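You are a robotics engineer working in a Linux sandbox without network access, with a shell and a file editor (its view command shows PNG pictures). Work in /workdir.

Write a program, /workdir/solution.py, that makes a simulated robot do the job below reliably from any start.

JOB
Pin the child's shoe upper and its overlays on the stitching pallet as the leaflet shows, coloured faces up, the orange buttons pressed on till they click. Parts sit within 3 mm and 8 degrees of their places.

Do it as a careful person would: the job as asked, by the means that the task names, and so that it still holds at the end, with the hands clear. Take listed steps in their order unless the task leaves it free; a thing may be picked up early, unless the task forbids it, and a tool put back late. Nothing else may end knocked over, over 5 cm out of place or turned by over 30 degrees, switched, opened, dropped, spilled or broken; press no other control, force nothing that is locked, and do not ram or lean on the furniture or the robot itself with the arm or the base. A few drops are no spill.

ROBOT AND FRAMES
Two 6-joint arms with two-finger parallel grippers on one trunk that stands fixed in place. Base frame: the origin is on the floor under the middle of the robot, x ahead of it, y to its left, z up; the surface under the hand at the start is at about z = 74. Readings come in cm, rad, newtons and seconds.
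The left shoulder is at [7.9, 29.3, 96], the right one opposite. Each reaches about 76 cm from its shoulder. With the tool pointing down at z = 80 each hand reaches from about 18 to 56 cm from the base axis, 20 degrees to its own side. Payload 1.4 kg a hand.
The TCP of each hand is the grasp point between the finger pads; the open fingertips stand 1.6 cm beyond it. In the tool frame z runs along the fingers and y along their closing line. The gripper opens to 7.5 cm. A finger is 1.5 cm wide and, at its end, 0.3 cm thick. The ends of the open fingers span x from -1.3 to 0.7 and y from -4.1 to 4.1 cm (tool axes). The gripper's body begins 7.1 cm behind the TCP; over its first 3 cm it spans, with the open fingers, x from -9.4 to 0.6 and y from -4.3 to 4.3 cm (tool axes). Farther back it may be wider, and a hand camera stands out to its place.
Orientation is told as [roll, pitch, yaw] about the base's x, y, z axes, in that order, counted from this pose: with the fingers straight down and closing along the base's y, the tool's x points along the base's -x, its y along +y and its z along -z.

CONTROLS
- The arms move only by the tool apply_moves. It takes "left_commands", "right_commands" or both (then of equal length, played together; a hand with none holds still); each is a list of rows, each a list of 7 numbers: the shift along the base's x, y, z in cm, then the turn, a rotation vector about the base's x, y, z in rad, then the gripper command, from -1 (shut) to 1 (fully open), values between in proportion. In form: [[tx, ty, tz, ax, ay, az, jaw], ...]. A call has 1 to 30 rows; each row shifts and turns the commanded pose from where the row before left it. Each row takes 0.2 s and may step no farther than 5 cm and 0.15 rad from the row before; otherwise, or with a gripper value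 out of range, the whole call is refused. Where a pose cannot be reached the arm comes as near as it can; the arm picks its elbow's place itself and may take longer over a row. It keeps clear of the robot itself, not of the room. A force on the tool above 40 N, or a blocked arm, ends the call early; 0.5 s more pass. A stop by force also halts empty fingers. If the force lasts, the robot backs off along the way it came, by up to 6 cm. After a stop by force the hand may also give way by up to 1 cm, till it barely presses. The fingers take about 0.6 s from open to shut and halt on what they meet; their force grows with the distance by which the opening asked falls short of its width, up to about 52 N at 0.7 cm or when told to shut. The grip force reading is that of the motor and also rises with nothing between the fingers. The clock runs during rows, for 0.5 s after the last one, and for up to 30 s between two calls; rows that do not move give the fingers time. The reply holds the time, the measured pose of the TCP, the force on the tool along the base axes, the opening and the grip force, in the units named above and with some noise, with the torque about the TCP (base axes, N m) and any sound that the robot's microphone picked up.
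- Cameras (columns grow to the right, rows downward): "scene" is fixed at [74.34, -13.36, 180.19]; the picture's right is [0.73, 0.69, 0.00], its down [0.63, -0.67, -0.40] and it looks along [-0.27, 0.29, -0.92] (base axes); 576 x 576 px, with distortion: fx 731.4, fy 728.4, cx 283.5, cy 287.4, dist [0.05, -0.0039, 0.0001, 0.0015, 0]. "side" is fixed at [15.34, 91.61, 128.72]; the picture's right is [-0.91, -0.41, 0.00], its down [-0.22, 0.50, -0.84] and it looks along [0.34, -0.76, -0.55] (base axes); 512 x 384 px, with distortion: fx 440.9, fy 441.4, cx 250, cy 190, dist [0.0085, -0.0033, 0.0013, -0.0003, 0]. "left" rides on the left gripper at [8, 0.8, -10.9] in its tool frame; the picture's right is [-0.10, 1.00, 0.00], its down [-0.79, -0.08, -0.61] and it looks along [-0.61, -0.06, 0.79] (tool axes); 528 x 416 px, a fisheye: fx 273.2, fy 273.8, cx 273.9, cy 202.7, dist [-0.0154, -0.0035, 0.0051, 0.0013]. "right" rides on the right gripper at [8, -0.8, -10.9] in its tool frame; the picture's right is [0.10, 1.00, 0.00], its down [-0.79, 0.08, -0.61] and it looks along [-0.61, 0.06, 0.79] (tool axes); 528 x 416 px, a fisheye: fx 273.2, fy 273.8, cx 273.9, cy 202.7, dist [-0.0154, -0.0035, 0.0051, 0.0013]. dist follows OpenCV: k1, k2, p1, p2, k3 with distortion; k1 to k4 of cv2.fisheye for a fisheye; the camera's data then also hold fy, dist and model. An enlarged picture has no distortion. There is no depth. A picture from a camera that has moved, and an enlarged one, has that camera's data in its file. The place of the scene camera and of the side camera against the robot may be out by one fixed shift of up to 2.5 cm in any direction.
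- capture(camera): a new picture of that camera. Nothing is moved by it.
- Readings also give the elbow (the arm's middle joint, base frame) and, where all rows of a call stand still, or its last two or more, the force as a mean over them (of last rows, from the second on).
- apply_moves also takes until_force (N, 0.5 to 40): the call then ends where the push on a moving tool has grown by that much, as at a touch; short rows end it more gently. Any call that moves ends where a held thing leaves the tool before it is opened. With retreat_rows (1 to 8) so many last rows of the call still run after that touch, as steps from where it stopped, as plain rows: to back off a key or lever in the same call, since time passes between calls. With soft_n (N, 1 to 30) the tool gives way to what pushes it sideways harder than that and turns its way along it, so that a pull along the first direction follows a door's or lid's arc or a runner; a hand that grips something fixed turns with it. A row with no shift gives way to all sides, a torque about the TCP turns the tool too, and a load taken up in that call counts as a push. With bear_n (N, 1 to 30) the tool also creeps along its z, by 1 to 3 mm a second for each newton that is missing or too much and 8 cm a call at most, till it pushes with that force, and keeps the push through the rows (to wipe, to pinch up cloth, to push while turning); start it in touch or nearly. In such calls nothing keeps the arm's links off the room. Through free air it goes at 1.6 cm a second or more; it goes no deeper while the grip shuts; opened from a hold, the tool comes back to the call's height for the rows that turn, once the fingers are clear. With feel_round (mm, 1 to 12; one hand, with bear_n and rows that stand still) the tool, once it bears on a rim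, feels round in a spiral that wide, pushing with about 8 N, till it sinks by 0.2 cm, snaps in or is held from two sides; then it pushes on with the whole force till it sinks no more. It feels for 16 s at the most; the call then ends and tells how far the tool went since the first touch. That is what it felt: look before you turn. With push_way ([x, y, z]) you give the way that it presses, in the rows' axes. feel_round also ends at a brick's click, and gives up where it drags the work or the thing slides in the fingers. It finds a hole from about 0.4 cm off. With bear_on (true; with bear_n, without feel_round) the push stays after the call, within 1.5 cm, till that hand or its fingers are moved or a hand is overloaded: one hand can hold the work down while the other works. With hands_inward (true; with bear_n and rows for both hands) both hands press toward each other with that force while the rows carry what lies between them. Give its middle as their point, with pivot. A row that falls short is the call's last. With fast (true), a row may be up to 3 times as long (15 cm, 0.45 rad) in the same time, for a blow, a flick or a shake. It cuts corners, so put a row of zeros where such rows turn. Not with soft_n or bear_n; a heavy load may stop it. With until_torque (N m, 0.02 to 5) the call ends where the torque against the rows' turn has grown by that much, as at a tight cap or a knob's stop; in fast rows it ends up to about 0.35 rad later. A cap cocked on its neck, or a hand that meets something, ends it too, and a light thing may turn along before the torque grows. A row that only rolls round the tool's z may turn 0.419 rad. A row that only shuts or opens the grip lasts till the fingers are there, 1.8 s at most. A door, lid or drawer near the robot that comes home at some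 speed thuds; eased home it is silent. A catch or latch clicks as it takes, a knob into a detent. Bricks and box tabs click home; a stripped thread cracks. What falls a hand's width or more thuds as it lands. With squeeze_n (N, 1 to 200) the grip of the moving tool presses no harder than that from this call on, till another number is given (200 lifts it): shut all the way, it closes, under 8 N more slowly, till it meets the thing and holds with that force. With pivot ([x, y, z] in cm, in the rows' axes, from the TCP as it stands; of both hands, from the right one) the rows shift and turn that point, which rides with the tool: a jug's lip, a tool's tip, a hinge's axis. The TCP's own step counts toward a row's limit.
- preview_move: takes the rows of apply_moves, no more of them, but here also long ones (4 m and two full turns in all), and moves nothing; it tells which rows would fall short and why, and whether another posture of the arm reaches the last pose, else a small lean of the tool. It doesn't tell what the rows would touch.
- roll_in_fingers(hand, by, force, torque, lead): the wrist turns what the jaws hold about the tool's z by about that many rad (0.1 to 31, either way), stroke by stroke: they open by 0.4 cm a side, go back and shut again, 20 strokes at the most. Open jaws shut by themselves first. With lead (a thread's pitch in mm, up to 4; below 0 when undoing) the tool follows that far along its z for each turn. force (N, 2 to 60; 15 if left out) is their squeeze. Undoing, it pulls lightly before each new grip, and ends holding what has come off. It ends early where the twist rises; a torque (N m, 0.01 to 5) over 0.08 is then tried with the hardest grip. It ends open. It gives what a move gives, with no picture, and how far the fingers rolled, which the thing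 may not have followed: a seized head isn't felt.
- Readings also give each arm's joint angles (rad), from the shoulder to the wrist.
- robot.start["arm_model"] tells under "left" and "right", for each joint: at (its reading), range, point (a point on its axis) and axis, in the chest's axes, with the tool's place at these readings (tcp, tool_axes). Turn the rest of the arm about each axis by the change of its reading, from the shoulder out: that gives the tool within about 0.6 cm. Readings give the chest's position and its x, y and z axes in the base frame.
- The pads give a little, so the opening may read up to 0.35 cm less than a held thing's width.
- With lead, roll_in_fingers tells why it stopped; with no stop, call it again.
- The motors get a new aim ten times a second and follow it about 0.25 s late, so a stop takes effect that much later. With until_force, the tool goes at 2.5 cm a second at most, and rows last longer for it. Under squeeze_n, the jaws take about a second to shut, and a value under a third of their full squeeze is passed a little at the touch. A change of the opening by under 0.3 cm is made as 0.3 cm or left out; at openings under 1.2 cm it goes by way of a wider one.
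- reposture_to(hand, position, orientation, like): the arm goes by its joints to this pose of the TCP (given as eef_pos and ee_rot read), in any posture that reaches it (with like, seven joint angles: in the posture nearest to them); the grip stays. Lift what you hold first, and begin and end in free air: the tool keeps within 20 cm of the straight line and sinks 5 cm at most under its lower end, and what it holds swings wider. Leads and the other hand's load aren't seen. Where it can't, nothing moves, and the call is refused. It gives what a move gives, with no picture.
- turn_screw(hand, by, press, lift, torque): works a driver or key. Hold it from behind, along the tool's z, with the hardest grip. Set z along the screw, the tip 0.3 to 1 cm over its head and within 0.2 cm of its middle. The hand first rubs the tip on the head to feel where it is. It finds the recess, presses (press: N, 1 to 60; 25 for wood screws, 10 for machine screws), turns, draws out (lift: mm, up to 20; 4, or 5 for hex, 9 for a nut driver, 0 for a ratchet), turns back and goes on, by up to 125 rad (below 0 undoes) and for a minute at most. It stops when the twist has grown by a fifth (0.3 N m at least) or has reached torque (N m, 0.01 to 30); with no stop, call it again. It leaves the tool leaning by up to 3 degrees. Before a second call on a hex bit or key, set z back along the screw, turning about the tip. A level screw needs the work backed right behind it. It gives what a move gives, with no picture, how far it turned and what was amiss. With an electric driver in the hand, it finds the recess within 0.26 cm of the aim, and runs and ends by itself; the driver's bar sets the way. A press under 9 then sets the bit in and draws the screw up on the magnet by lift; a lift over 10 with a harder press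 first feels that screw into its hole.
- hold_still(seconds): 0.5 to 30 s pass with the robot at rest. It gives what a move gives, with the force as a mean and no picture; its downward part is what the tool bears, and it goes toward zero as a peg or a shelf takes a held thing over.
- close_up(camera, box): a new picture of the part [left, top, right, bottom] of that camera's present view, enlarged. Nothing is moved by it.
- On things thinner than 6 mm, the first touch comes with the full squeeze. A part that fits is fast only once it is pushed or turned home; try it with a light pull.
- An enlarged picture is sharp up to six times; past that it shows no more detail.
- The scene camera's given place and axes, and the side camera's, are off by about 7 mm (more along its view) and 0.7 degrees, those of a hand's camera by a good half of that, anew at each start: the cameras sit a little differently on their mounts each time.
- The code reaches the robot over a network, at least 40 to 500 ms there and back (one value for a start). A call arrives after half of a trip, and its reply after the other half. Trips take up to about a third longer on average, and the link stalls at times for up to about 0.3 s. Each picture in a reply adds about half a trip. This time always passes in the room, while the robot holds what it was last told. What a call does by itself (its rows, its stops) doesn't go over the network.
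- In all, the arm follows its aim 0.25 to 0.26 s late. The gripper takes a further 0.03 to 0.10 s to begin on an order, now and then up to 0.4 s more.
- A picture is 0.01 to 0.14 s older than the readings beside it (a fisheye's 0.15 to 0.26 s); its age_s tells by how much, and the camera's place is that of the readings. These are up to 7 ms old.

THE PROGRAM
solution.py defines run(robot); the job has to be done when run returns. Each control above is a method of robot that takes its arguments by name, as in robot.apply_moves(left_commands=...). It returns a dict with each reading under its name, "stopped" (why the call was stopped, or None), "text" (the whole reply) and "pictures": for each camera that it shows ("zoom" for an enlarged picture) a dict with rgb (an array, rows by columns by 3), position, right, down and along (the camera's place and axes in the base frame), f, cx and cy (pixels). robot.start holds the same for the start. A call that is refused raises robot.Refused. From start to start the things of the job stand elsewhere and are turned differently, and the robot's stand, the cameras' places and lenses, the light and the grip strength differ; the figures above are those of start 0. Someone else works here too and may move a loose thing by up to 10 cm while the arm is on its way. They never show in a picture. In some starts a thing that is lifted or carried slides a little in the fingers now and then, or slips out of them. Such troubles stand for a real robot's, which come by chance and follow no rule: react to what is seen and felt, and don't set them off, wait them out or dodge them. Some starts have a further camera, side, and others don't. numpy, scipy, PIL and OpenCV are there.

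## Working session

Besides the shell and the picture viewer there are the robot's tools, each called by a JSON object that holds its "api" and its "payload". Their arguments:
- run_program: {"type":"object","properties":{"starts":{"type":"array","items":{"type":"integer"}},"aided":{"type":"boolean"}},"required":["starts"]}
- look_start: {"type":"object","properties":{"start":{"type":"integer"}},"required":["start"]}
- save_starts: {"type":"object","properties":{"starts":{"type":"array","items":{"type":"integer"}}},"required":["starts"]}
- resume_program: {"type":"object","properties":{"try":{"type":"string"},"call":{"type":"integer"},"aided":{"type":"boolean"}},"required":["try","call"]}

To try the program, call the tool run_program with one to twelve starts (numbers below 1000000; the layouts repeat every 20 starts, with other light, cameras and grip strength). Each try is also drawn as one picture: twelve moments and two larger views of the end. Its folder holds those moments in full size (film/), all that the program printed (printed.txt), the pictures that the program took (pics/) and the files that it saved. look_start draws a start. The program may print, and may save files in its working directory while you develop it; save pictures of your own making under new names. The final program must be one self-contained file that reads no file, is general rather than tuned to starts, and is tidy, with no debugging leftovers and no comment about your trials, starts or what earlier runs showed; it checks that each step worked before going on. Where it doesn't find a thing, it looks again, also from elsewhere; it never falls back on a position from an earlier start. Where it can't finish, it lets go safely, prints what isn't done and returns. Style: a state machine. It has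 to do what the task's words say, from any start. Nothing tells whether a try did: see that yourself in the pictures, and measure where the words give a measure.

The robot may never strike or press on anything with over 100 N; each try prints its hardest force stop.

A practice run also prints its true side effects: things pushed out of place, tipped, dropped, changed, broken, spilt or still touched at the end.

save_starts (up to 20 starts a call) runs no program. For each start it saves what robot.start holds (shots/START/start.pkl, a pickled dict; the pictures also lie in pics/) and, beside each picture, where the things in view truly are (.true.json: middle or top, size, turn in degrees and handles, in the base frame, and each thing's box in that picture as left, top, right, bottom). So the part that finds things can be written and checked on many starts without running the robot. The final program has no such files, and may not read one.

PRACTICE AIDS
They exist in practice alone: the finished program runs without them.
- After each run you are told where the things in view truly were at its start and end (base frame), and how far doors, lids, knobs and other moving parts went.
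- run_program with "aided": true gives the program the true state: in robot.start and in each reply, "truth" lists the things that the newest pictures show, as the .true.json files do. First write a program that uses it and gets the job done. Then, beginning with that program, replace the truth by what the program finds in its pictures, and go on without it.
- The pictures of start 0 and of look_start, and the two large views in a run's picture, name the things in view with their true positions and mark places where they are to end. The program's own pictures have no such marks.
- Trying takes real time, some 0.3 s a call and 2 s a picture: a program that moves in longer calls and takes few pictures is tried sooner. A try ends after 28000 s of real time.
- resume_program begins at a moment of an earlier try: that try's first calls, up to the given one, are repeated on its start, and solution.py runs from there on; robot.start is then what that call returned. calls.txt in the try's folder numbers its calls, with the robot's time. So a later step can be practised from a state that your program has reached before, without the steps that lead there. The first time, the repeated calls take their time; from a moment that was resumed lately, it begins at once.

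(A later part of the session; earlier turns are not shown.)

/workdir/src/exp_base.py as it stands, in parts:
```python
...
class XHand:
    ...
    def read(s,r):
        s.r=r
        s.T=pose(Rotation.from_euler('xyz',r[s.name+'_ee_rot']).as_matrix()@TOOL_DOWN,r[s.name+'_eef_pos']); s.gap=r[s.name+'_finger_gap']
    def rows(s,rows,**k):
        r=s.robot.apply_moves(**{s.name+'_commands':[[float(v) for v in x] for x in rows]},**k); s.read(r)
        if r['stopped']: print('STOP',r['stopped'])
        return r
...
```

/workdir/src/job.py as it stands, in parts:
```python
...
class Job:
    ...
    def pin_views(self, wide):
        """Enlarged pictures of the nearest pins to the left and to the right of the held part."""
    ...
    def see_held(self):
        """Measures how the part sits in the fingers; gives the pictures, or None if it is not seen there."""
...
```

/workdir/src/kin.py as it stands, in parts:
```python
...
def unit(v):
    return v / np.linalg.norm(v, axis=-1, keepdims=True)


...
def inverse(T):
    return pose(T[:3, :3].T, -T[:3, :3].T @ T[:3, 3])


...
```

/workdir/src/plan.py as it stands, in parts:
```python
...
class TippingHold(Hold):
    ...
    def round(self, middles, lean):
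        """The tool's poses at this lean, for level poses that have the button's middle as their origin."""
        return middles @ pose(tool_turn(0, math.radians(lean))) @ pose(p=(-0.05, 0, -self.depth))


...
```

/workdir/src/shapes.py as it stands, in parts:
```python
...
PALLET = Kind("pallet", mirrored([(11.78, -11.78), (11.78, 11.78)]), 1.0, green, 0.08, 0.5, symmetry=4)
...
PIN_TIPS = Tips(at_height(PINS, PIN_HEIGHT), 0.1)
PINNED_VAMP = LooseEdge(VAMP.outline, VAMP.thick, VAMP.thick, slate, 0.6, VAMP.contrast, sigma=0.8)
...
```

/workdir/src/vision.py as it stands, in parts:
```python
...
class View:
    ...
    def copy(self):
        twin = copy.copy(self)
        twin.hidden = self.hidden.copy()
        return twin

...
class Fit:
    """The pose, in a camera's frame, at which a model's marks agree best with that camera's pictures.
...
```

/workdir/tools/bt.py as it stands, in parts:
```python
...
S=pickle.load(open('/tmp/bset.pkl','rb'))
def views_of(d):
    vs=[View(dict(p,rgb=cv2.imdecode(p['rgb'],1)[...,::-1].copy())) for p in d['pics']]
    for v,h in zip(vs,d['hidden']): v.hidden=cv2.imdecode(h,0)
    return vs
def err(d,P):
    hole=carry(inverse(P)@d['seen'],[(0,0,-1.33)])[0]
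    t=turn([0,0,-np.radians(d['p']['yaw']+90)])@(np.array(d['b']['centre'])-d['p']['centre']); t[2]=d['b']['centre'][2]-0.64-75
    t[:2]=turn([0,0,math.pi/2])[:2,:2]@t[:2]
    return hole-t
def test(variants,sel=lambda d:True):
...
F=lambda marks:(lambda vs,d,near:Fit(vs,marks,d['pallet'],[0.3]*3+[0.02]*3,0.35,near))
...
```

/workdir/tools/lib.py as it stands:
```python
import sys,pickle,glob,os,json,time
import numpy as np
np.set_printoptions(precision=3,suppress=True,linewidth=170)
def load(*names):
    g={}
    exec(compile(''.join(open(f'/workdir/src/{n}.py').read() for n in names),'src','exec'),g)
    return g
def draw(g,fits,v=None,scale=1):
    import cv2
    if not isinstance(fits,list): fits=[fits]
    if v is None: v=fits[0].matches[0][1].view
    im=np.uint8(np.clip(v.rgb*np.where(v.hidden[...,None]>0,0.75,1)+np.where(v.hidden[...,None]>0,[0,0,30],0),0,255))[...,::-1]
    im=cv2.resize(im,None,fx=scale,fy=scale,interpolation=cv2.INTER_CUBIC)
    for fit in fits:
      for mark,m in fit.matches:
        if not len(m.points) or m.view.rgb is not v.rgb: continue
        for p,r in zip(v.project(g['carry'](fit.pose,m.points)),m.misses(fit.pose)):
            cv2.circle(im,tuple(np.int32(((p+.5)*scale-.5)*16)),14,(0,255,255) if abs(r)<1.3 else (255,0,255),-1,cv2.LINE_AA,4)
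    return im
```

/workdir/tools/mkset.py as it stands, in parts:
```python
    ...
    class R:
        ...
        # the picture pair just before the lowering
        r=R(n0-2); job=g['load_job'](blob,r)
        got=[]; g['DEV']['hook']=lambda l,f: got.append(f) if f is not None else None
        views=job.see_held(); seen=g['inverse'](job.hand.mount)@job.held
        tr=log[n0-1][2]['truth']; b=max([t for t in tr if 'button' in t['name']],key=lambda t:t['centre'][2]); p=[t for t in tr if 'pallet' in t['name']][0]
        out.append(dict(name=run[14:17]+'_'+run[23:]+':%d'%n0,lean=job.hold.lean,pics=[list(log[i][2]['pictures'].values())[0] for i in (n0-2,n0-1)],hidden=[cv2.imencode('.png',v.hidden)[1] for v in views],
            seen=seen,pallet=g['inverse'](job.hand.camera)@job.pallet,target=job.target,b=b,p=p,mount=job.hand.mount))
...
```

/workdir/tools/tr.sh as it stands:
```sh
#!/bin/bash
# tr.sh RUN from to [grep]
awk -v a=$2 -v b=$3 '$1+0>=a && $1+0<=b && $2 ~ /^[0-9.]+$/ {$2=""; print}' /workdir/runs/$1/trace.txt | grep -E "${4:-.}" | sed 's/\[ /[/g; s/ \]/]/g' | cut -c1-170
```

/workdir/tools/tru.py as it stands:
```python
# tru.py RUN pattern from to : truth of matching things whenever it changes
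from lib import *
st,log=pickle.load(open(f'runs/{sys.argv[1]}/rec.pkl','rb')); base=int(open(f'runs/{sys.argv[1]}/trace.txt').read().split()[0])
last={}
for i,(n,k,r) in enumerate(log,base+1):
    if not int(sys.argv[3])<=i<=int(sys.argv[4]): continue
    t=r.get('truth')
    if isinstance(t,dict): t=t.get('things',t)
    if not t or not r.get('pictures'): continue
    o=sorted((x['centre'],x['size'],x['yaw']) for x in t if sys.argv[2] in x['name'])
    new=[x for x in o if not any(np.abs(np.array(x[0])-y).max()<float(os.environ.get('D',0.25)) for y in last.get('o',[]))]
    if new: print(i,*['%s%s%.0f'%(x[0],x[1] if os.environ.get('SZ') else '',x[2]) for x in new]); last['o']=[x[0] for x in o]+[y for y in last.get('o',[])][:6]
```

```bash
cd /workdir && python3 - <<'E'
s=open('tools/mkset.py').read()
s=s.replace("r=R(n0-2); job","m=max(i for i in range(n0) if log[i][0]=='capture'); r=R(m); job").replace("views=job.see_held(); seen","views=job.see_held(); views+=job.pin_views(views[0]); seen").replace("for i in (n0-2,n0-1)]","for i in range(m,n0)]").replace("tr=log[n0-1][2]['truth']","tr=log[m][2]['truth']")
open('tools/mkset.py','w').write(s)
E
export PYTHONPATH=$PYTHONPATH:tools; python3 tools/mkset.py /tmp/bset.pkl 015_ && cat > /tmp/t4.py <<'E'
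from bt import *
import copy
def w(mark,s):
    m=copy.copy(mark); m.sigma=s; return m
G=lambda marks,sel:(lambda vs,d,near:Fit(sel(vs),marks,d['pallet'],[0.3]*3+[0.02]*3,0.35,near))
A=[PALLET.edge,PIN_TIPS,PINNED_VAMP]
r=test({'now':F(A),'no zoom':G(A,lambda v:v[:2]),'weak edges':F([w(PALLET.edge,1.5),PIN_TIPS,w(PINNED_VAMP,2.5)]),'pins':F([PIN_TIPS])})
for x in r:
    if x[0]: print(x[3],*[e[:3].round(2) for e in x[2]])
E
python3 /tmp/t4.py
```

```text
36
               now                                no zoom                            weak edges                         pins                              
toe 10 n=10 | z-0.14±0.03 xy0.09 d0.018      | z-0.13±0.03 xy0.11 d0.025      | z-0.14±0.04 xy0.09 d0.030      | z-0.14±0.04 xy0.10 d0.044     
toe 20 n= 2 | z-0.14±0.02 xy0.10 d0.012      | z-0.12±0.02 xy0.12 d0.020      | z-0.13±0.01 xy0.10 d0.020      | z-0.17±0.00 xy0.11 d0.032     
pan 10 n= 8 | z-0.06±0.05 xy0.10 d0.014      | z-0.04±0.06 xy0.11 d0.023      | z-0.08±0.06 xy0.10 d0.028      | z-0.15±0.16 xy0.14 d0.063     
pan 20 n=16 | z-0.04±0.04 xy0.12 d0.015      | z-0.04±0.06 xy0.16 d0.023      | z-0.07±0.04 xy0.11 d0.021      | z-0.08±0.04 xy0.11 d0.028     
015_140:385 [ 0.07 -0.03 -0.11] [ 0.08 -0.03 -0.14] [ 0.04 -0.05 -0.09] [ 0.03 -0.06 -0.07]
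015_141:445 [ 0.12  0.08 -0.1 ] [ 0.15  0.06 -0.11] [ 0.13  0.09 -0.1 ] [ 0.13  0.1  -0.11]
015_142:530 [ 0.04 -0.03 -0.17] [ 0.03 -0.04 -0.19] [ 0.05 -0.   -0.19] [ 0.05  0.01 -0.18]
015_143:467 [ 0.09  0.08 -0.08] [ 0.13  0.09 -0.05] [ 0.08  0.09 -0.09] [ 0.08  0.1  -0.09]
015_145:457 [ 0.13  0.03 -0.13] [ 0.15  0.02 -0.14] [ 0.13  0.04 -0.12] [ 0.13  0.04 -0.12]
015_147:488 [ 0.09  0.05 -0.17] [ 0.11  0.05 -0.13] [ 0.06  0.06 -0.18] [ 0.06  0.06 -0.18]
015_151:559 [ 0.01 -0.03 -0.15] [ 0.03 -0.02 -0.14] [-0.03  0.01 -0.14] [-0.04  0.03 -0.17]
015_152:710 [-0.11 -0.08 -0.12] [-0.15 -0.06 -0.1 ] [-0.11 -0.08 -0.13] [-0.11 -0.08 -0.17]
015_154:577 [ 0.05  0.   -0.16] [ 0.06 -0.   -0.14] [ 0.    0.06 -0.19] [ 0.01  0.07 -0.2 ]
015_155:489 [ 0.05  0.04 -0.15] [ 0.08  0.05 -0.14] [ 0.05  0.05 -0.16] [ 0.05  0.06 -0.17]
015_156:507 [-0.02  0.02 -0.15] [ 0.01  0.02 -0.13] [-0.02  0.02 -0.17] [-0.03  0.01 -0.14]
015_157:517 [ 0.04  0.04 -0.14] [ 0.06  0.03 -0.15] [ 0.05  0.05 -0.14] [ 0.05  0.05 -0.13]
```

```bash
cd /workdir && export PYTHONPATH=$PYTHONPATH:tools; cat > /tmp/t5.py <<'E'
from bt import *
A=[PALLET.edge,PIN_TIPS,PINNED_VAMP]; rows=[]
for d in S:
    f=F(A)(views_of(d),d,d['target'][:3,3]); e=err(d,f.pose)
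    s=unit((inverse(f.pose)@d['seen'])[:2,3]-inverse(f.pose)[:2,3])
    rows.append((abs(d['target'][0,3])<0.5,d['lean'],e[:2]@s,e[0]*-s[1]+e[1]*s[0],e[2],e[0],e[1]))
R=np.array(rows,float)
for toe in(1,0):
  for lo,hi in((10,10),(20,20),(28,50)):
    E=R[(R[:,0]==toe)&(R[:,1]>=lo)&(R[:,1]<=hi)][:,2:]
    if len(E): print(toe,lo,len(E),'along,across,z,x,y',E.mean(0),E.std(0))
print([(d['p']['size'],d['p']['yaw']) for d in S[:2]])
E
python3 /tmp/t5.py
```

```text
1 10 10 along,across,z,x,y [ 0.069  0.014 -0.135  0.065  0.029] [0.042 0.037 0.028 0.041 0.036]
1 20 1 along,across,z,x,y [-0.016  0.027 -0.152  0.013 -0.028] [0. 0. 0. 0. 0.]
1 28 1 along,across,z,x,y [ 0.131 -0.046 -0.121 -0.113 -0.082] [0. 0. 0. 0. 0.]
0 10 8 along,across,z,x,y [ 0.017  0.02  -0.059  0.001  0.035] [0.073 0.062 0.054 0.078 0.051]
0 20 8 along,across,z,x,y [ 0.002  0.037 -0.05  -0.032  0.065] [0.055 0.074 0.046 0.041 0.055]
0 28 8 along,across,z,x,y [ 0.057 -0.02  -0.035 -0.026  0.097] [0.079 0.104 0.042 0.058 0.085]
[([23.6, 23.6, 2.4], -90.0), ([23.6, 23.6, 2.4], -90.0)]
```

```bash
cd /workdir && for r in 143:75:100 145:71:95 145:175:200 156:127:152; do IFS=: read a b c <<< "$r"; echo $a; tools/tr.sh 015_start$a $b $c "grip|gap|overhang|let_go"; done; echo; tools/tr.sh 015_start157 615 740 "spot|move|grip|gap|laid|STOP|part|  button" | cut -c1-140; python3 tools/tru.py 015_start157 button 615 740;  python3 tools/tru.py 015_start157 pallet 1 800
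```

```text
143
89  at grip [0.23 -0.03 -0.1] [1.1, -0.3, 0.9]
90  gap 3.18 width 3.2
92  overhang 0.90
92  let_go
145
85  at grip [0.31 0.14 -0.1] [-0.4, -0.4, 0.6]
86  gap 3.19 width 3.2
88  overhang 0.72
88  let_go
145
191  at grip [0.17 -0.22 -0.12] [-0.7, 0.1, 1.3]
192  gap 1.74 width 1.8
194  overhang 0.73
194  let_go
156
144  at grip [-0.03 -0.11 -0.27] [-2.3, 2.4, 0.7]
145  gap 1.73 width 1.8
147  overhang 0.70
147  let_go

615  button 0.88 blue -0.66 axis [-0. -0.02 1.]
615  spot button [67.93 -1.29 74.9] 15 tilt 1 0.88
615  move button right lean 52 width 2.0 cost 52.6 [67.77 -1.41] -> [35.5 9.] False
620  button 0.96 blue -0.67 axis [0.05 -0.01 1.]
620  spot button [67.85 -0.33 74.41] 15 tilt 3 0.96
625  part [68.22 -0.24 74.44] tilt [1.8 -0.9] moved [0.36 0.09 0.03] [(96, 168)]
629  part [68.08 -0.26 74.46] tilt [2.6 -0.4] moved [-0.13 -0.02 0.02] [(122, 168)]
633  part [68.25 -0.19 74.45] tilt [1.9 -0.8] moved [0.16 0.07 -0.01] [(108, 168)]
639  at grip [0.06 0.1 0.83] [-1.2, -1.2, 3.5]
640  gap 1.78 width 2.0
645  part [67.83 -0.32 77.16] tilt [3.1 -0.3] moved [-0.07 0.04 -0.07] [(128, 142)]
646  STOPPED stopped in row 8 (right hand): the held thing left the tool; the commanded pose is now the measured one
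656  button 0.64 blue -0.71 axis [-0.85 -0.51 0.12]
656  spot button [60.9 4.48 75.68] 15 tilt 1 0.63
657  button 0.55 blue -0.60 axis [-0. 0.69 0.73]
657  spot button [40.9 55.7 76.25] 0 tilt 44 0.67
658  button 0.52 blue -0.63 axis [-0.01 0.69 0.73]
658  spot button [51.08 55.74 76.05] 20 tilt 44 0.64
671  button 0.87 blue -0.80 axis [0.93 -0.34 0.14]
671  spot button [60.24 4.87 76.62] -110 tilt 98 0.92
671  move button left lean 40 width 2.0 cost 4.8 [60.24 4.87] -> [37.33 25.21] False
677  button 0.80 blue -0.78 axis [0.16 -0.04 0.99]
677  spot button [60.84 4.56 76.87] -0 tilt 10 0.92
677  move button left lean 45 width 2.0 cost 34.7 [60.84 4.56] -> [35.5 -5.] False
682  button 0.80 blue -0.78 axis [0.16 -0.05 0.99]
682  spot button [61. 4.44 76.99] 15 tilt 10 0.92
686  part [60.85 4.5 76.92] tilt [9.3 -2.2] moved [-0.15 0.06 -0.06] [(148, 168)]
688  at grip [0.14 0.01 -0.08] [-1.3, 0.3, 0.0]
689  gap 1.89 width 2.0
694  part [60.44 4.84 79.04] tilt [9.3 -1.9] moved [-0.12 0.09 0.06] [(87, 101)]
698  part [35.67 -6.23 78.01] tilt [1. -3.2] moved [0.26 -1.27 -0.43] [(75, 115)]
708  laid [-0.04 0.04 -0.49] [0.1, 0.4, 2.9]
717  button 0.83 blue -0.50 axis [0.02 -0.02 1.]
717  spot button [34.76 -3.97 75.25] 15 tilt 2 0.83
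717  move button right lean 36 width 2.0 cost 8.0 [34.76 -3.99] -> [57.18 0.04] True
721  button 0.98 blue -0.62 axis [0.03 0.04 1.]
721  spot button [34.22 -3.92 74.75] 15 tilt 3 0.98
726  part [34.37 -3.84 74.74] tilt [1.6 2.2] moved [0.15 0.08 -0.] [(166, 168)]
730  part [34.39 -3.86 74.75] tilt [1.7 2.2] moved [0.02 -0.02 0.] [(162, 168)]
732  at grip [0.11 0.06 -0.05] [0.3, 0.0, 1.3]
733  gap 1.93 width 2.0
735  part [34.5 -3.78 74.75] tilt [1.7 1.6] moved [0.12 -0. 0.06] [(101, 105)]
739  part [33.82 -4.3 78.44] tilt [2.3 2.4] moved [-0. -0.04 0.02] [(104, 105)]
615 [46.8, 7.0, 76.3]38 [58.7, 14.7, 76.3]7 [69.4, -1.8, 74.6]66
644 [69.1, -1.7, 77.3]66
654 [62.0, 3.7, 76.2]7
693 [61.6, 4.1, 78.2]7
697 [36.4, -5.7, 77.8]-47
715 [36.3, -4.4, 74.6]-48
738 [35.7, -4.9, 78.3]-48
6 [54.0, 7.0, 75.2]-90
```

```bash
cd /workdir && ls && wc -l src/*.py && cat tools/build.sh && cat src/dev.py
```

```text
__pycache__
pics
runs
shots
solution.py
src
src_bak1
src_bak2
src_bak3
src_bak4
src_bak5
src_bak6
start0
tools
    68 src/dev.py
    37 src/exp_base.py
   224 src/hand.py
   531 src/job.py
   151 src/kin.py
   146 src/plan.py
   145 src/shapes.py
    33 src/shapes_old.py
   489 src/vision.py
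   336 src/vision_old.py
  2160 total
#!/bin/bash
cd /workdir; cat src/kin.py src/vision.py src/shapes.py src/hand.py src/plan.py src/job.py src/dev.py "$@" > solution.py; python3 -m py_compile solution.py && python3 -c "exec(open('solution.py').read())"


import pickle, time, traceback, io, zlib, base64
np.set_printoptions(precision=2, suppress=True, linewidth=200)
DEV = {"log": [], "t": 0.0, "lines": [], "hook": None, "states": [], "job": None, "base": 0, "resume": None, "until": None}
KINDS = [PALLET, VAMP, TOE_CAP, EYESTAY, PANEL, BUTTON]
class _P(pickle.Pickler):
    def persistent_id(s, o):
        if isinstance(o, Kind): return KINDS.index(o)
        if isinstance(o, Recorder): return "robot"
    def reducer_override(s, o):
        if type(o) is View: return (_make, ('View',), dict(o.__dict__, rgb=None))
        if type(o) in (Job, Hand, Camera, Chain, Hold, TippingHold, BareTable): return (_make, (type(o).__name__,), o.__dict__)
        if o is _make: return (eval, ("__import__('builtins')._dev_make",))
        return NotImplemented
def _make(name): return object.__new__(globals()[name])
import builtins; builtins._dev_make = _make
def dump_job(job):
    j = copy.copy(job)
    f = io.BytesIO(); _P(f).dump(j); return zlib.compress(f.getvalue())
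def load_job(b, robot):
    u = pickle.Unpickler(io.BytesIO(zlib.decompress(b))); u.persistent_load = lambda k: robot if k == "robot" else KINDS[k]
    j = u.load()
    for h in j.hands:
        if h.name + "_ee_rot" in robot.start: h.note(robot.start)
    return j
class Done(BaseException): pass
def say(*a, fit=None):
    line = "%3d %5.1f " % (DEV["base"] + len(DEV["log"]), DEV["t"]) + " ".join(str(x) for x in a)
    DEV["lines"].append(line)
    if len(a) == 1 and DEV["job"] and hasattr(Job, str(a[0])):
        try: DEV["states"].append((DEV["base"] + len(DEV["log"]), a[0], dump_job(DEV["job"])))
        except Exception as e: DEV["lines"].append("nodump %r" % e)
    if DEV["hook"]: DEV["hook"](line, fit)
    if len(DEV["log"]) > DEV.get("most", 1300) and "Traceback" not in line: print("dev: call cap"); raise Done()
    if DEV["until"] and DEV["until"](line): raise Done()
class Recorder:
    def __init__(s, robot):
        s._r = robot; s.Refused = robot.Refused; s.start = robot.start
        DEV["start"] = s._pack(robot.start)
    def _pack(s, r):
        r = dict(r)
        r["pictures"] = {k: dict(p, rgb=cv2.imencode(".jpg", p["rgb"][..., ::-1], [cv2.IMWRITE_JPEG_QUALITY, 97, cv2.IMWRITE_JPEG_SAMPLING_FACTOR, cv2.IMWRITE_JPEG_SAMPLING_FACTOR_444])[1]) for k, p in r.get("pictures", {}).items()}
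        return r
    def __getattr__(s, name):
        def call(**k):
            r = getattr(s._r, name)(**k)
            DEV["t"] = r.get("t", DEV["t"]); DEV["log"].append((name, k, s._pack(r)))
            return r
        return call
def run(robot):
    try:
        rec = Recorder(robot)
        if DEV["resume"]:
            DEV["base"], state, blob = DEV["resume"]
            job = DEV["job"] = load_job(base64.b64decode(blob), rec)
            job.run(getattr(job, state))
        else:
            job = DEV["job"] = Job(rec)
            job.run(job.begin_part)
    except Done:
        pass
    except Exception:
        traceback.print_exc(); say(traceback.format_exc(), "")
    finally:
        pickle.dump((DEV["start"], DEV["log"]), open("rec.pkl", "wb"))
        pickle.dump(DEV["states"], open("states.pkl", "wb"))
        open("trace.txt", "w").write("\n".join(DEV["lines"]) + "\n")
```

```bash
cd /workdir && cat src/job.py | sed -n 1,520p
```

```text
# ---------------------------------------------------------------- the job

BENCH, BENCH_SPAN = (47.0, 10.0), (28.0, 50.0)
TOP = {VAMP: 2.1, TOE_CAP: 1.85, EYESTAY: 1.85, PANEL: 1.85, BUTTON: 1.33}
LYING = [0.7, 0.7, 0.7, 0.035, 0.035, 0.1]
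ASKEW = [0.7, 0.7, 0.7, 0.25, 0.25, 0.25]
FROM_AFAR = [0.5, 0.5, 0.3, 0.01, 0.01, 0.1]
NUDGES = [(0.0, 0.0), (0.0, 0.0), (-0.14, 0.0), (0.14, 0.0), (0.0, 0.13), (0.0, -0.13)]
ROUNDS, HARDEST_PRESS = 28, 18.0


class Job:
    """A state machine: each state is a method that does one step, checks it and returns the next state."""

    def __init__(self, robot):
        self.robot = robot
        self.scene = Camera(robot, "scene")
        self.hands = [Hand(robot, side) for side in ("left", "right")]
        self.parked = set()
        self.todo = [(kind, seat) for kind, seats in STAGES for seat in seats]
        self.pinned = []
        self.pallet = self.hand = self.held = None

    def run(self, state):
        while state:
            say(state.__name__)
            try:
                state = state()
            except (Blocked, self.robot.Refused) as reason:
                print(f"{state.__name__} was stopped: {reason}")
                say("STOPPED", reason)
                state = self.after_stop(state)

    def after_stop(self, state):
        if state in (self.finish, self.let_go):
            return None if state == self.finish else self.survey
        if not self.holding or state == self.set_down:
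            return self.failed(self.let_go)
        if self.kind is BUTTON and self.hand.clicked and state != self.release:
            return self.release
        return self.set_down if state in (self.put_back, self.lay) else self.put_back

    def failed(self, state):
        """Makes the present hold less attractive for the next plan."""
        if self.hold:
            self.hold.cost += 1.0
        return state

    def tired(self):
        """Counts a round of work on the present part; tells whether there have been too many."""
        self.rounds += 1
        return self.rounds > ROUNDS

    @property
    def holding(self):
        return self.held is not None and self.hand.gap > 1.0

    @property
    def kind(self):
        return self.todo[0][0]

    @property
    def seats(self):
        return [seat for kind, seat in self.todo if kind is self.kind]

    def park(self, hand):
        if hand not in self.parked:
            heading = math.copysign(1.45, hand.chain.base[1])
            spot = hand.chain.base + 27 * np.array([math.cos(heading), math.sin(heading), 0])
            hand.travel(pose(tool_turn(0.6 * heading, 0), (*spot[:2], TABLE + 23)), TABLE + 14, 4.5)
            self.parked.add(hand)

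    def use(self, hand):
        for other in self.hands:
            if other is not hand:
                self.park(other)
        self.parked.discard(hand)
        self.hand = hand

    # ---- finding things

    def recognise(self, eye, wide, fit):
        """Checks a level fit of the present part in an enlarged picture, against tilted ones if it is poor."""
        marks, guess = self.kind.marks, fit.guess
        views = eye.sharpen(wide, fit, self.kind)
        if fit.share() < 0.8:
            level = [fit, Fit(views, marks, guess, fit.slack, 0.15)]
            starts = [guess @ pose(turn(r), p) for r in [(0, 0, 0), (0.25, 0, 0), (-0.25, 0, 0), (0, 0.25, 0), (0, -0.25, 0)]
                      for p in [(0, 0, 0), (0.8, 0, 0), (-0.8, 0, 0), (0, 0.8, 0), (0, -0.8, 0)]]
            tilted = sorted((Fit([wide], marks, T, ASKEW, 0.8) for T in starts), key=Fit.share)[-5:]
            for rival in tilted:
                rival.refine(views, marks, 0.25)
            say("  rivals", np.array([f.share() for f in level + tilted]))
            fit = max(level + tilted, key=lambda f: f.share() + 0.08 * (f in level))
        return fit, views

    def spot(self, eye, wide, middle, span, wanted, shunned=()):
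        """The places of parts of the present kind, not yet pinned, that a picture shows and an enlarged one confirms."""
        kind = self.kind
        tops = {TOP[kind]} if eye is self.scene else {kind.thick, max(TOP[kind], kind.thick + 1.4)}
        slack = FROM_AFAR if eye is self.scene else LYING
        tried = [self.pallet @ seat for done, seat in self.pinned if done is kind] + list(shunned)
        fits = [Fit([wide], kind.marks, inverse(eye.camera) @ T, slack, 0.7) for top in tops
                for T in search(wide, eye.camera, kind, (*middle, TABLE + top), span, wanted + len(tried) + 2)]
        places = []
        for fit in sorted(fits, key=Fit.share, reverse=True):
            if len(places) < wanted and fit.share() > 0.2 and not any(kind.covers(T, eye.camera @ fit.pose) for T in tried):
                fit, views = self.recognise(eye, wide, fit)
                seen = button_pose(eye.camera, views, fit) if kind is BUTTON else fit.pose if fit.share() > 0.6 else None
                place = eye.camera @ (fit.pose if seen is None else seen)
                say(" spot", kind.name, place[:3, 3], "%.0f" % np.degrees(yaw_of(place)), "tilt %.0f" % np.degrees(tilt_of(place)), "%.2f" % fit.share(), fit=fit)
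                if seen is not None and not any(kind.covers(T, place) for T in tried):
                    places.append(self.on_bench(place) if eye is self.scene else place)
                tried.append(place)
        return places

    def on_bench(self, place):
        """A place seen from afar, moved along the line of sight to a height at which the part can lie."""
        middle, half = carry(place, self.kind.middle), self.kind.thick / 2
        sight = middle - self.scene.camera[:3, 3]
        height = np.clip(middle[2], TABLE + half, TABLE + TOP[self.kind] + 0.8 - half)
        return rested(shifted(place, sight * (height - middle[2]) / sight[2]))

    def survey_pallet(self, wide):
        """Finds the pallet in the scene picture and lays the frame of the work by it."""
        slack = [1.0, 1.0, 2.0, 0.02, 0.02, 0.05]
        fit = max((Fit([wide], PALLET.marks, inverse(wide.place) @ T, slack, 1.0)
                   for T in search(wide, wide.place, PALLET, (*BENCH, TABLE + 1), BENCH_SPAN, 3)), key=Fit.share, default=None)
        if not fit:
            return False
        views = self.scene.sharpen(wide, fit, PALLET)
        sight = unit(fit.pose[:3, 3])
        fit = max((Fit(views, PALLET.marks, shifted(fit.pose, k * sight), slack, 0.2) for k in (0, -1, 1, -2, 2)), key=Fit.share)
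        seen = fit.pose
        say(" scene pallet", (wide.place @ seen)[:3, 3], "%.2f" % fit.share(), fit=fit)
        if fit.share() < 0.5:
            return False
        if self.pallet is None:
            lines = [Fit(views[1:], [PRINTED_LINE], T, [0.2, 0.2, 0.2, 0.005, 0.005, 0.01], 0.3) for T in PALLET.alike(seen)]
            say(" lines", [round(f.share(), 2) for f in lines])
            seen = max(lines, key=Fit.share).guess
        else:
            seen = PALLET.nearest_alike(seen, inverse(wide.place) @ self.pallet)
        self.pallet = flat_pose(*(wide.place @ seen)[:2, 3], TABLE + 1, yaw_of(wide.place @ seen))
        self.scene.camera = self.pallet @ inverse(seen)
        return True

    def see_pallet(self, views):
        """Measures the pallet with the working hand's camera; tells whether it was seen."""
        hand = self.hand
        marks = [PALLET.edge, PIN_TIPS, PINNED_VAMP if self.pinned else PRINTED_LINE]
        if self.holding and self.kind is BUTTON and self.seat is not None:
            views = views + self.pin_views(views[0])
        fit = measure_pallet(hand, views, self.pallet, marks)
        if fit:
            hand.anchor(fit.pose, self.pallet)
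            self.pallet = hand.camera @ fit.pose
        return fit is not None

    def pin_views(self, wide):
        """Enlarged pictures of the nearest pins to the left and to the right of the held part."""
        hand = self.hand
        nearest = PIN_TIPS.points[np.argsort(np.linalg.norm(PINS - self.target[:2, 3], axis=1))]
        pins = carry(inverse(hand.camera) @ self.pallet, nearest)
        pins = pins[wide.shows(wide.project(pins), 8)]
        left = carry(hand.mount, pins)[:, 1] < 0
        views = [hand.zoom(wide, pins[side][:3]) for side in (left, ~left) if side.any()]
        self.mask(views, inverse(hand.mount) @ self.held)
        return views

    def mask(self, views, seen):
        for view, rim in itertools.product(views, self.kind.rims):
            view.hide(carry(seen, rim), 0.08)

    def track(self, guess):
        """The present part near a guess, in the camera's frame, or None; and the pictures."""
        hand, kind = self.hand, self.kind
        wide, guess = hand.look(), inverse(hand.camera) @ guess
        fit, views = self.recognise(hand, wide, Fit([wide], kind.marks, guess, LYING, 0.5))
        say(" part", (hand.camera @ fit.pose)[:3, 3], "tilt", np.degrees((hand.camera @ fit.pose)[:2, 2]).round(1), "moved", hand.camera[:3, :3] @ (fit.pose - guess)[:3, 3], [fit.agreeing([m]) for m in kind.marks], fit=fit)
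        if fit.share() < 0.5:
            return None, views
        seen = kind.nearest_alike(fit.pose, guess)
        self.mask(views, seen)
        return seen, views

    def see_held(self):
        """Measures how the part sits in the fingers; gives the pictures, or None if it is not seen there."""
        hand = self.hand
        seen, views = self.track(hand.tool @ self.held) if self.holding else (None, None)
        if seen is None:
            return None
        self.held = hand.mount @ seen
        return views

    def overhang(self):
        """How far the finger tips reach below the held part."""
        return -self.kind.thick - self.hold.tips(inverse(self.held))[:, 2].min()

    def offsets(self, place):
        """How far each hole is beside its pin, and how high above the pin's tip."""
        holes = carry(inverse(self.pallet) @ place, self.kind.holes)
        miss = (holes - carry(self.target, self.kind.holes))[:, :2]
        say(" miss", miss[np.argmax(np.linalg.norm(miss, axis=1))], "mean", miss.mean(axis=0), "z", holes[:, 2].min().round(2), holes[:, 2].max().round(2))
        return miss, holes[:, 2] - PIN_HEIGHT

    def lies_on_seat(self):
        """Looks whether the present part lies flat on a seat, and ticks that seat off."""
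        seen, views = self.track(self.place)
        if seen is None or not self.see_pallet(views):
            return False
        self.place = self.hand.camera @ seen
        local = inverse(self.pallet) @ self.place
        for seat in self.seats:
            off = carry(local, self.kind.holes) - carry(self.kind.nearest_alike(seat, local), self.kind.holes)
            say(" seat", off.mean(axis=0), "%.2f %.2f" % (np.linalg.norm(off[:, :2], axis=1).max(), off[:, 2].max()))
            if np.linalg.norm(off[:, :2], axis=1).max() < 0.3 and off[:, 2].max() < 0.45:
                self.tick_off(seat)
                return True
        return False

    def tick_off(self, seat):
        say("PINNED", self.kind.name)
        self.pinned.append((self.kind, seat))
        self.todo = [step for step in self.todo if step[1] is not seat]

    def over_pins(self, height, nudge=(0.0, 0.0)):
        """The tool pose that has the held part's holes this far above the pins' tips."""
        kind, tool = self.kind, inverse(self.held)
        seat = self.pallet @ shifted(self.target, (*nudge, PIN_HEIGHT + kind.thick + height - self.target[2, 3]))
        if kind is BUTTON:
            seat = kind.nearest_alike(seat, seat @ self.hold.tool @ self.held)
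        if self.hand.room(seat @ self.tilt @ tool) < 0.6:
            self.tilt = self.hold.tilts(seat[None], tool)[0][0]
        return seat @ self.tilt @ tool

    def in_sight(self, along, across):
        """A shift on the pallet, given along and across the camera's line of sight."""
        x, y = unit((inverse(self.pallet) @ self.hand.tool - inverse(self.pallet) @ self.hand.camera)[:2, 3])
        return np.array([along * x - across * y, along * y + across * x])

    # ---- states: looking and planning

    def begin_part(self):
        if not self.todo:
            return self.finish
        self.holds, self.hold = holds_of(self.hands, self.kind), None
        self.rounds, self.missed, self.deeper = 0, [], 0.0
        return self.survey

    def survey(self):
        if self.tired():
            return self.finish
        for hand in self.hands:
            self.park(hand)
        wide = self.scene.look()
        if not self.survey_pallet(wide):
            return self.survey
        border = carry(self.pallet, at_height(spread(1.13 * PALLET.outline, 1.0)[0], 0))
        self.table = BareTable(wide, self.scene.camera, TABLE, border)
        self.places = self.spot(self.scene, wide, BENCH, BENCH_SPAN, len(self.seats), self.missed)
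        if not all(hand.anchored for hand in self.hands):
            return self.study
        return self.plan if self.places else self.scan

    def look_from(self, hand, heading, radius, height, lean=0.1):
        self.use(hand)
        hand.jaw = 1.0
        spot = hand.chain.base + radius * np.array([math.cos(heading), math.sin(heading), 0])
        hand.travel(pose(tool_turn(heading, lean), (*spot[:2], TABLE + height)), TABLE + 14, 4.5)
        if not hand.calibrated:
            hand.calibrate(hand.look())
            say(" mount", hand.calibrated, hand.mount[:3, 3])
        return hand.look()

    def study(self):
        """Each hand measures its camera's mount on its fingers, and its readings on the pallet."""
        for hand in reversed(self.hands):
            if not hand.anchored:
                x, y = (self.pallet[:3, 3] - hand.chain.base)[:2]
                lean = np.interp(math.hypot(x, y), [48, 70], [0.1, 0.5])
                radius = min(math.hypot(x, y), 48) + 16 * lean - 2 - self.rounds % 8
                heading = math.atan2(y, x) + 0.08 * (self.rounds % 3 - 1)
                wide = self.look_from(hand, heading, radius, 12 + 10 * lean, lean)
                close = hand.zoom(wide, carry(inverse(hand.camera) @ self.pallet, PALLET.rims[0]))
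                if not (hand.calibrated and self.see_pallet([wide, close])):
                    return self.survey
                say(" bias", hand.bias, np.degrees(turn_vector(hand.level)))
        return self.plan if self.places else self.scan

    def scan(self):
        """Looks for the next part with the hands' cameras."""
        for hand in self.hands:
            for heading, radius in itertools.product((0.0, -0.5, 0.5), (44, 26)):
                wide = self.look_from(hand, heading * np.sign(hand.chain.base[1]), radius, 15)
                self.places = self.spot(hand, wide, carry(hand.tool, (0, 0, 15))[:2], 15, len(self.seats), self.missed)
                if self.places:
                    return self.plan
        self.missed = []
        self.rounds += ROUNDS // 4
        return self.survey

    def resting_spots(self):
        """Where the present part can be put down for a new grip, and what each hold costs there."""
        kind = self.kind
        if kind is VAMP:
            place = self.places[0]
            return np.array([turned_about(place, place[:3, 3], (0, 0, angle)) for angle in np.arange(0.3, 6.1, 0.15)]), 0.0
        spots = self.table.spots(kind, TABLE + kind.thick, self.pallet[:2, 3] * [1, 0.5] - [8, 0], 24)
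        clear = np.array([self.table.room(carry_all(spots, hold.fingers)) > 0.4 for hold in self.holds])
        return spots, np.where(clear, 1.5 / np.clip(self.table.room(carry_all(spots, kind.rims[0])), 0.25, 2.0), NEVER)

    def plan(self):
        if self.tired():
            return self.finish
        upright = [place for place in self.places if tilt_of(place) < 1.0]
        if upright:
            task = self.kind, self.holds, upright, self.seats, self.pallet
            move = cheapest_move(*task)
            if move.cost > REGRIP + 4:
                move = cheapest_move(*task, *self.resting_spots())
        else:
            move = tipping_move(self.hands, self.places[0], self.pallet, self.table, self.resting_spots()[0])
        if move.cost >= NEVER:
            print(f"The {self.kind.name} or its place is out of reach.")
            return self.finish
        say(" move", self.kind.name, move.hold.hand.name, "lean", move.hold.lean, "width", move.hold.width, "cost %.1f" % move.cost, move.place[:2, 3], "->", move.goal[:2, 3], move.seat is not None)
        _, self.place, self.hold, self.goal, self.seat = move
        self.target = inverse(self.pallet) @ self.goal
        return self.reach

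    # ---- states: taking a part

    def reach(self):
        hand, kind = self.hold.hand, self.kind
        self.use(hand)
        hand.jaw = 1.0
        hand.travel(hand.eased(raised(self.place @ self.hold.tool, HOVER)), TABLE + 11, 4.5)
        found = self.spot(hand, hand.look(), self.place[:2, 3], 3.0, 1)
        if not found:
            self.missed.append(self.place)
            hand.anchored = False
            return self.failed(self.survey)
        planned, self.place = self.place, kind.nearest_alike(found[0], self.place)
        if kind is not BUTTON and PALLET.covers(self.pallet, self.place) and self.lies_on_seat():
            return self.begin_part
        before, now = self.hold.crowding(np.array([planned, self.place]), self.pallet)
        if now > before or planned[:3, 2] @ self.place[:3, 2] < 0.8 or hand.room(hand.eased(self.place @ self.hold.tool)) < 0.1:
            self.places = [self.place]
            return self.plan
        return self.straddle

    def straddle(self):
        """Brings the open fingers down on both sides of the part."""
        hand, hold = self.hand, self.hold
        hand.jaw = min(1.0, 2 * (hold.width + (1.0 if self.deeper > 0 else 1.5)) / OPEN - 1)
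        for step in range(5):
            hand.go(raised(hand.eased(self.place @ hold.tool), hold.dip + 0.7))
            lying = self.kind is BUTTON or tilt_of(self.place) < 0.07
            seen, _ = self.track(rested(self.place) if lying else self.place)
            if seen is None:
                break
            self.place = hand.camera @ seen
            off = hold.tips(hand.tool) - hold.tips(self.place @ hold.tool)
            say("  off", off.mean(axis=0), off[1] - off[0])
            if np.linalg.norm(off[:, :2], axis=1).max() < 0.25 + 0.05 * step and np.ptp(off[:, 2]) < 0.1 + 0.05 * step:
                hand.sink(off[:, 2].mean() + self.deeper, pushes=2)
                say(" at grip", (hold.tips(hand.tool) - hold.tips(self.place @ hold.tool)).mean(axis=0), hand.force)
                return self.pinch
        return self.failed(self.let_go)

    def pinch(self):
        """Shuts the fingers and checks the grip before the part is lifted."""
        hand = self.hand
        self.held, hand.clicked = inverse(hand.tool) @ self.place, False
        hand.open_to(0, squeeze=20)
        say(" gap", hand.gap, "width", self.hold.width)
        pinning = self.seat is not None
        if abs(hand.gap - self.hold.width) > 0.45 or pinning and not self.see_held():
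            self.deeper = min(self.deeper + 0.12, 0.3)
            return self.failed(self.let_go)
        say(" overhang %.2f" % self.overhang())
        if pinning and self.overhang() > self.hold.overhang:
            self.deeper = max(self.deeper - 0.15, -0.3)
            return self.let_go
        return self.lift

    def lift(self):
        self.hand.rise(2.0)
        self.attempt, self.tilt = 0, np.eye(4)
        if not self.see_held() and not self.holding:
            return self.failed(self.let_go)
        return self.lay if self.seat is None else self.bring

    def put_back(self):
        """Gives up this grip: the part goes onto the table or, failing that, back where it came from."""
        self.hand.rise(2.0)
        self.goal = self.place
        if self.kind is not VAMP and self.seat is not None:
            spots, awkward = self.resting_spots()
            costs = self.hold.strain(spots) + awkward[self.holds.index(self.hold)]
            if np.min(costs, initial=NEVER) < NEVER:
                self.goal = spots[np.argmin(costs)]
        return self.failed(self.lay)

    def lay(self):
        """Carries the part to where it is to be put down and taken anew."""
        hand = self.hand
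        goal = self.goal @ inverse(self.held)
        hand.travel(hand.eased(raised(goal, 3.0)), goal[2, 3] + (3.0 if self.kind is VAMP else 5.2), 2.5)
        views = self.see_held()
        if views:
            self.see_pallet(views)
        if self.holding:
            hand.go(hand.eased(raised(self.goal @ inverse(self.held), 1.0)))
        return self.set_down

    def set_down(self):
        if self.holding:
            self.hand.feel_down((self.hand.tool @ self.held - self.goal)[2, 3] + (0.1 if self.kind is VAMP else 1.3))
        say(" laid", (self.hand.tool @ self.held - self.goal)[:3, 3], self.hand.force)
        return self.let_go

    def let_go(self):
        """Opens the fingers where they are and lifts them clear."""
        if self.held is not None:
            self.held = None
            self.hand.open_to(max(self.hand.gap + 1.0, self.hold.width + 0.8))
        if self.hand:
            self.hand.rise(3.0)
        return self.survey

    # ---- states: pinning it

    def bring(self):
        goal = self.over_pins(2.0)
        self.hand.travel(goal, max(goal[2, 3] + 0.8, self.hand.tool[2, 3]), 2.5)
        return self.align

    def align(self):
        """Steers the holes over the pins by the hand's camera."""
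        hand, nudge, blind = self.hand, self.in_sight(*NUDGES[self.attempt]), 0
        for step in range(10):
            views = self.see_held()
            if not self.holding:
                return self.let_go
            if not (views and self.see_pallet(views)):
                blind += 1
                if blind > 3:
                    break
                hand.go(self.over_pins(1.0 + 0.7 * blind, self.in_sight(*[(1.5, 0.0), (-1.0, 2.0), (-1.0, -2.0)][blind - 1])))
                continue
            miss, heights = self.offsets(hand.tool @ self.held)
            if np.linalg.norm(miss - nudge, axis=1).max() < 0.075 + 0.01 * step and heights.min() < 0.55:
                return self.lower
            close = heights.min() < 1.4
            goal = self.over_pins(0.25 + np.ptp(heights) / 2 if close else 0.8, nudge)
            if hand.room(goal) < 0.0 or self.overhang() > self.hold.overhang + 0.1:
                break
            if close and apart(goal, hand.tool) < 2.0:
                hand.steer(goal, carry(self.held, self.kind.holes), 0.055)
            else:
                hand.travel(goal, goal[2, 3] + 2.0, 2.5)
        return self.put_back

    def lower(self):
        hand = self.hand
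        hand.sink(self.offsets(hand.tool @ self.held)[1].mean() + 0.55)
        say(" force", hand.force)
        if self.kind is BUTTON and hand.clicked:
            return self.release
        views = self.see_held()
        if not self.holding:
            return self.release
        if views:
            self.see_pallet(views)
        miss, heights = self.offsets(hand.tool @ self.held)
        if heights.max() < -0.17 and np.linalg.norm(miss, axis=1).max() < (0.45 if heights.max() < -0.35 else 0.25):
            return self.press if self.kind is BUTTON else self.release
        return self.lift_off

    def lift_off(self):
        self.hand.rise(1.3)
        self.attempt += 1
        return self.align if self.attempt < len(NUDGES) else self.put_back

    def press(self):
        """Pushes the button on, a little harder each time, till it is heard to click."""
        hand = self.hand
        hand.open_to(0, squeeze=200)
        pushed = 0.0
        while not hand.clicked and pushed < 4.5 and np.linalg.norm(hand.force) < HARDEST_PRESS and self.holding:
            hand.swing(-0.7, 0.35)
            pushed += 0.7
            say(" pressed", pushed, hand.tool[:3, 3], hand.force, hand.clicked)
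        hand.swing(pushed, 0.7)
        say(" eased", hand.tool[:3, 3], hand.force)
        return self.release if hand.clicked or not self.holding else self.check_press

    def check_press(self):
        """A button that has not clicked is home only if it is seen to have got there."""
        views = self.see_held()
        if views and self.see_pallet(views):
            miss, heights = self.offsets(self.hand.tool @ self.held)
            self.hand.clicked = np.linalg.norm(miss) < 0.3 and heights[0] < LAYER - PIN_HEIGHT + 0.1
        return self.release if self.hand.clicked else self.lift_off

    def release(self):
        """Lets the part slide down its pins and checks that it lies on its seat."""
        hand = self.hand
        self.held, self.place = None, self.pallet @ self.target
        hand.open_to(self.hold.width + 0.8)
        hand.rise(3.0)
        if self.kind is BUTTON and hand.clicked:
            self.tick_off(self.seat)
        elif self.kind is BUTTON or not self.lies_on_seat():
            return self.failed(self.survey)
        return self.begin_part
```

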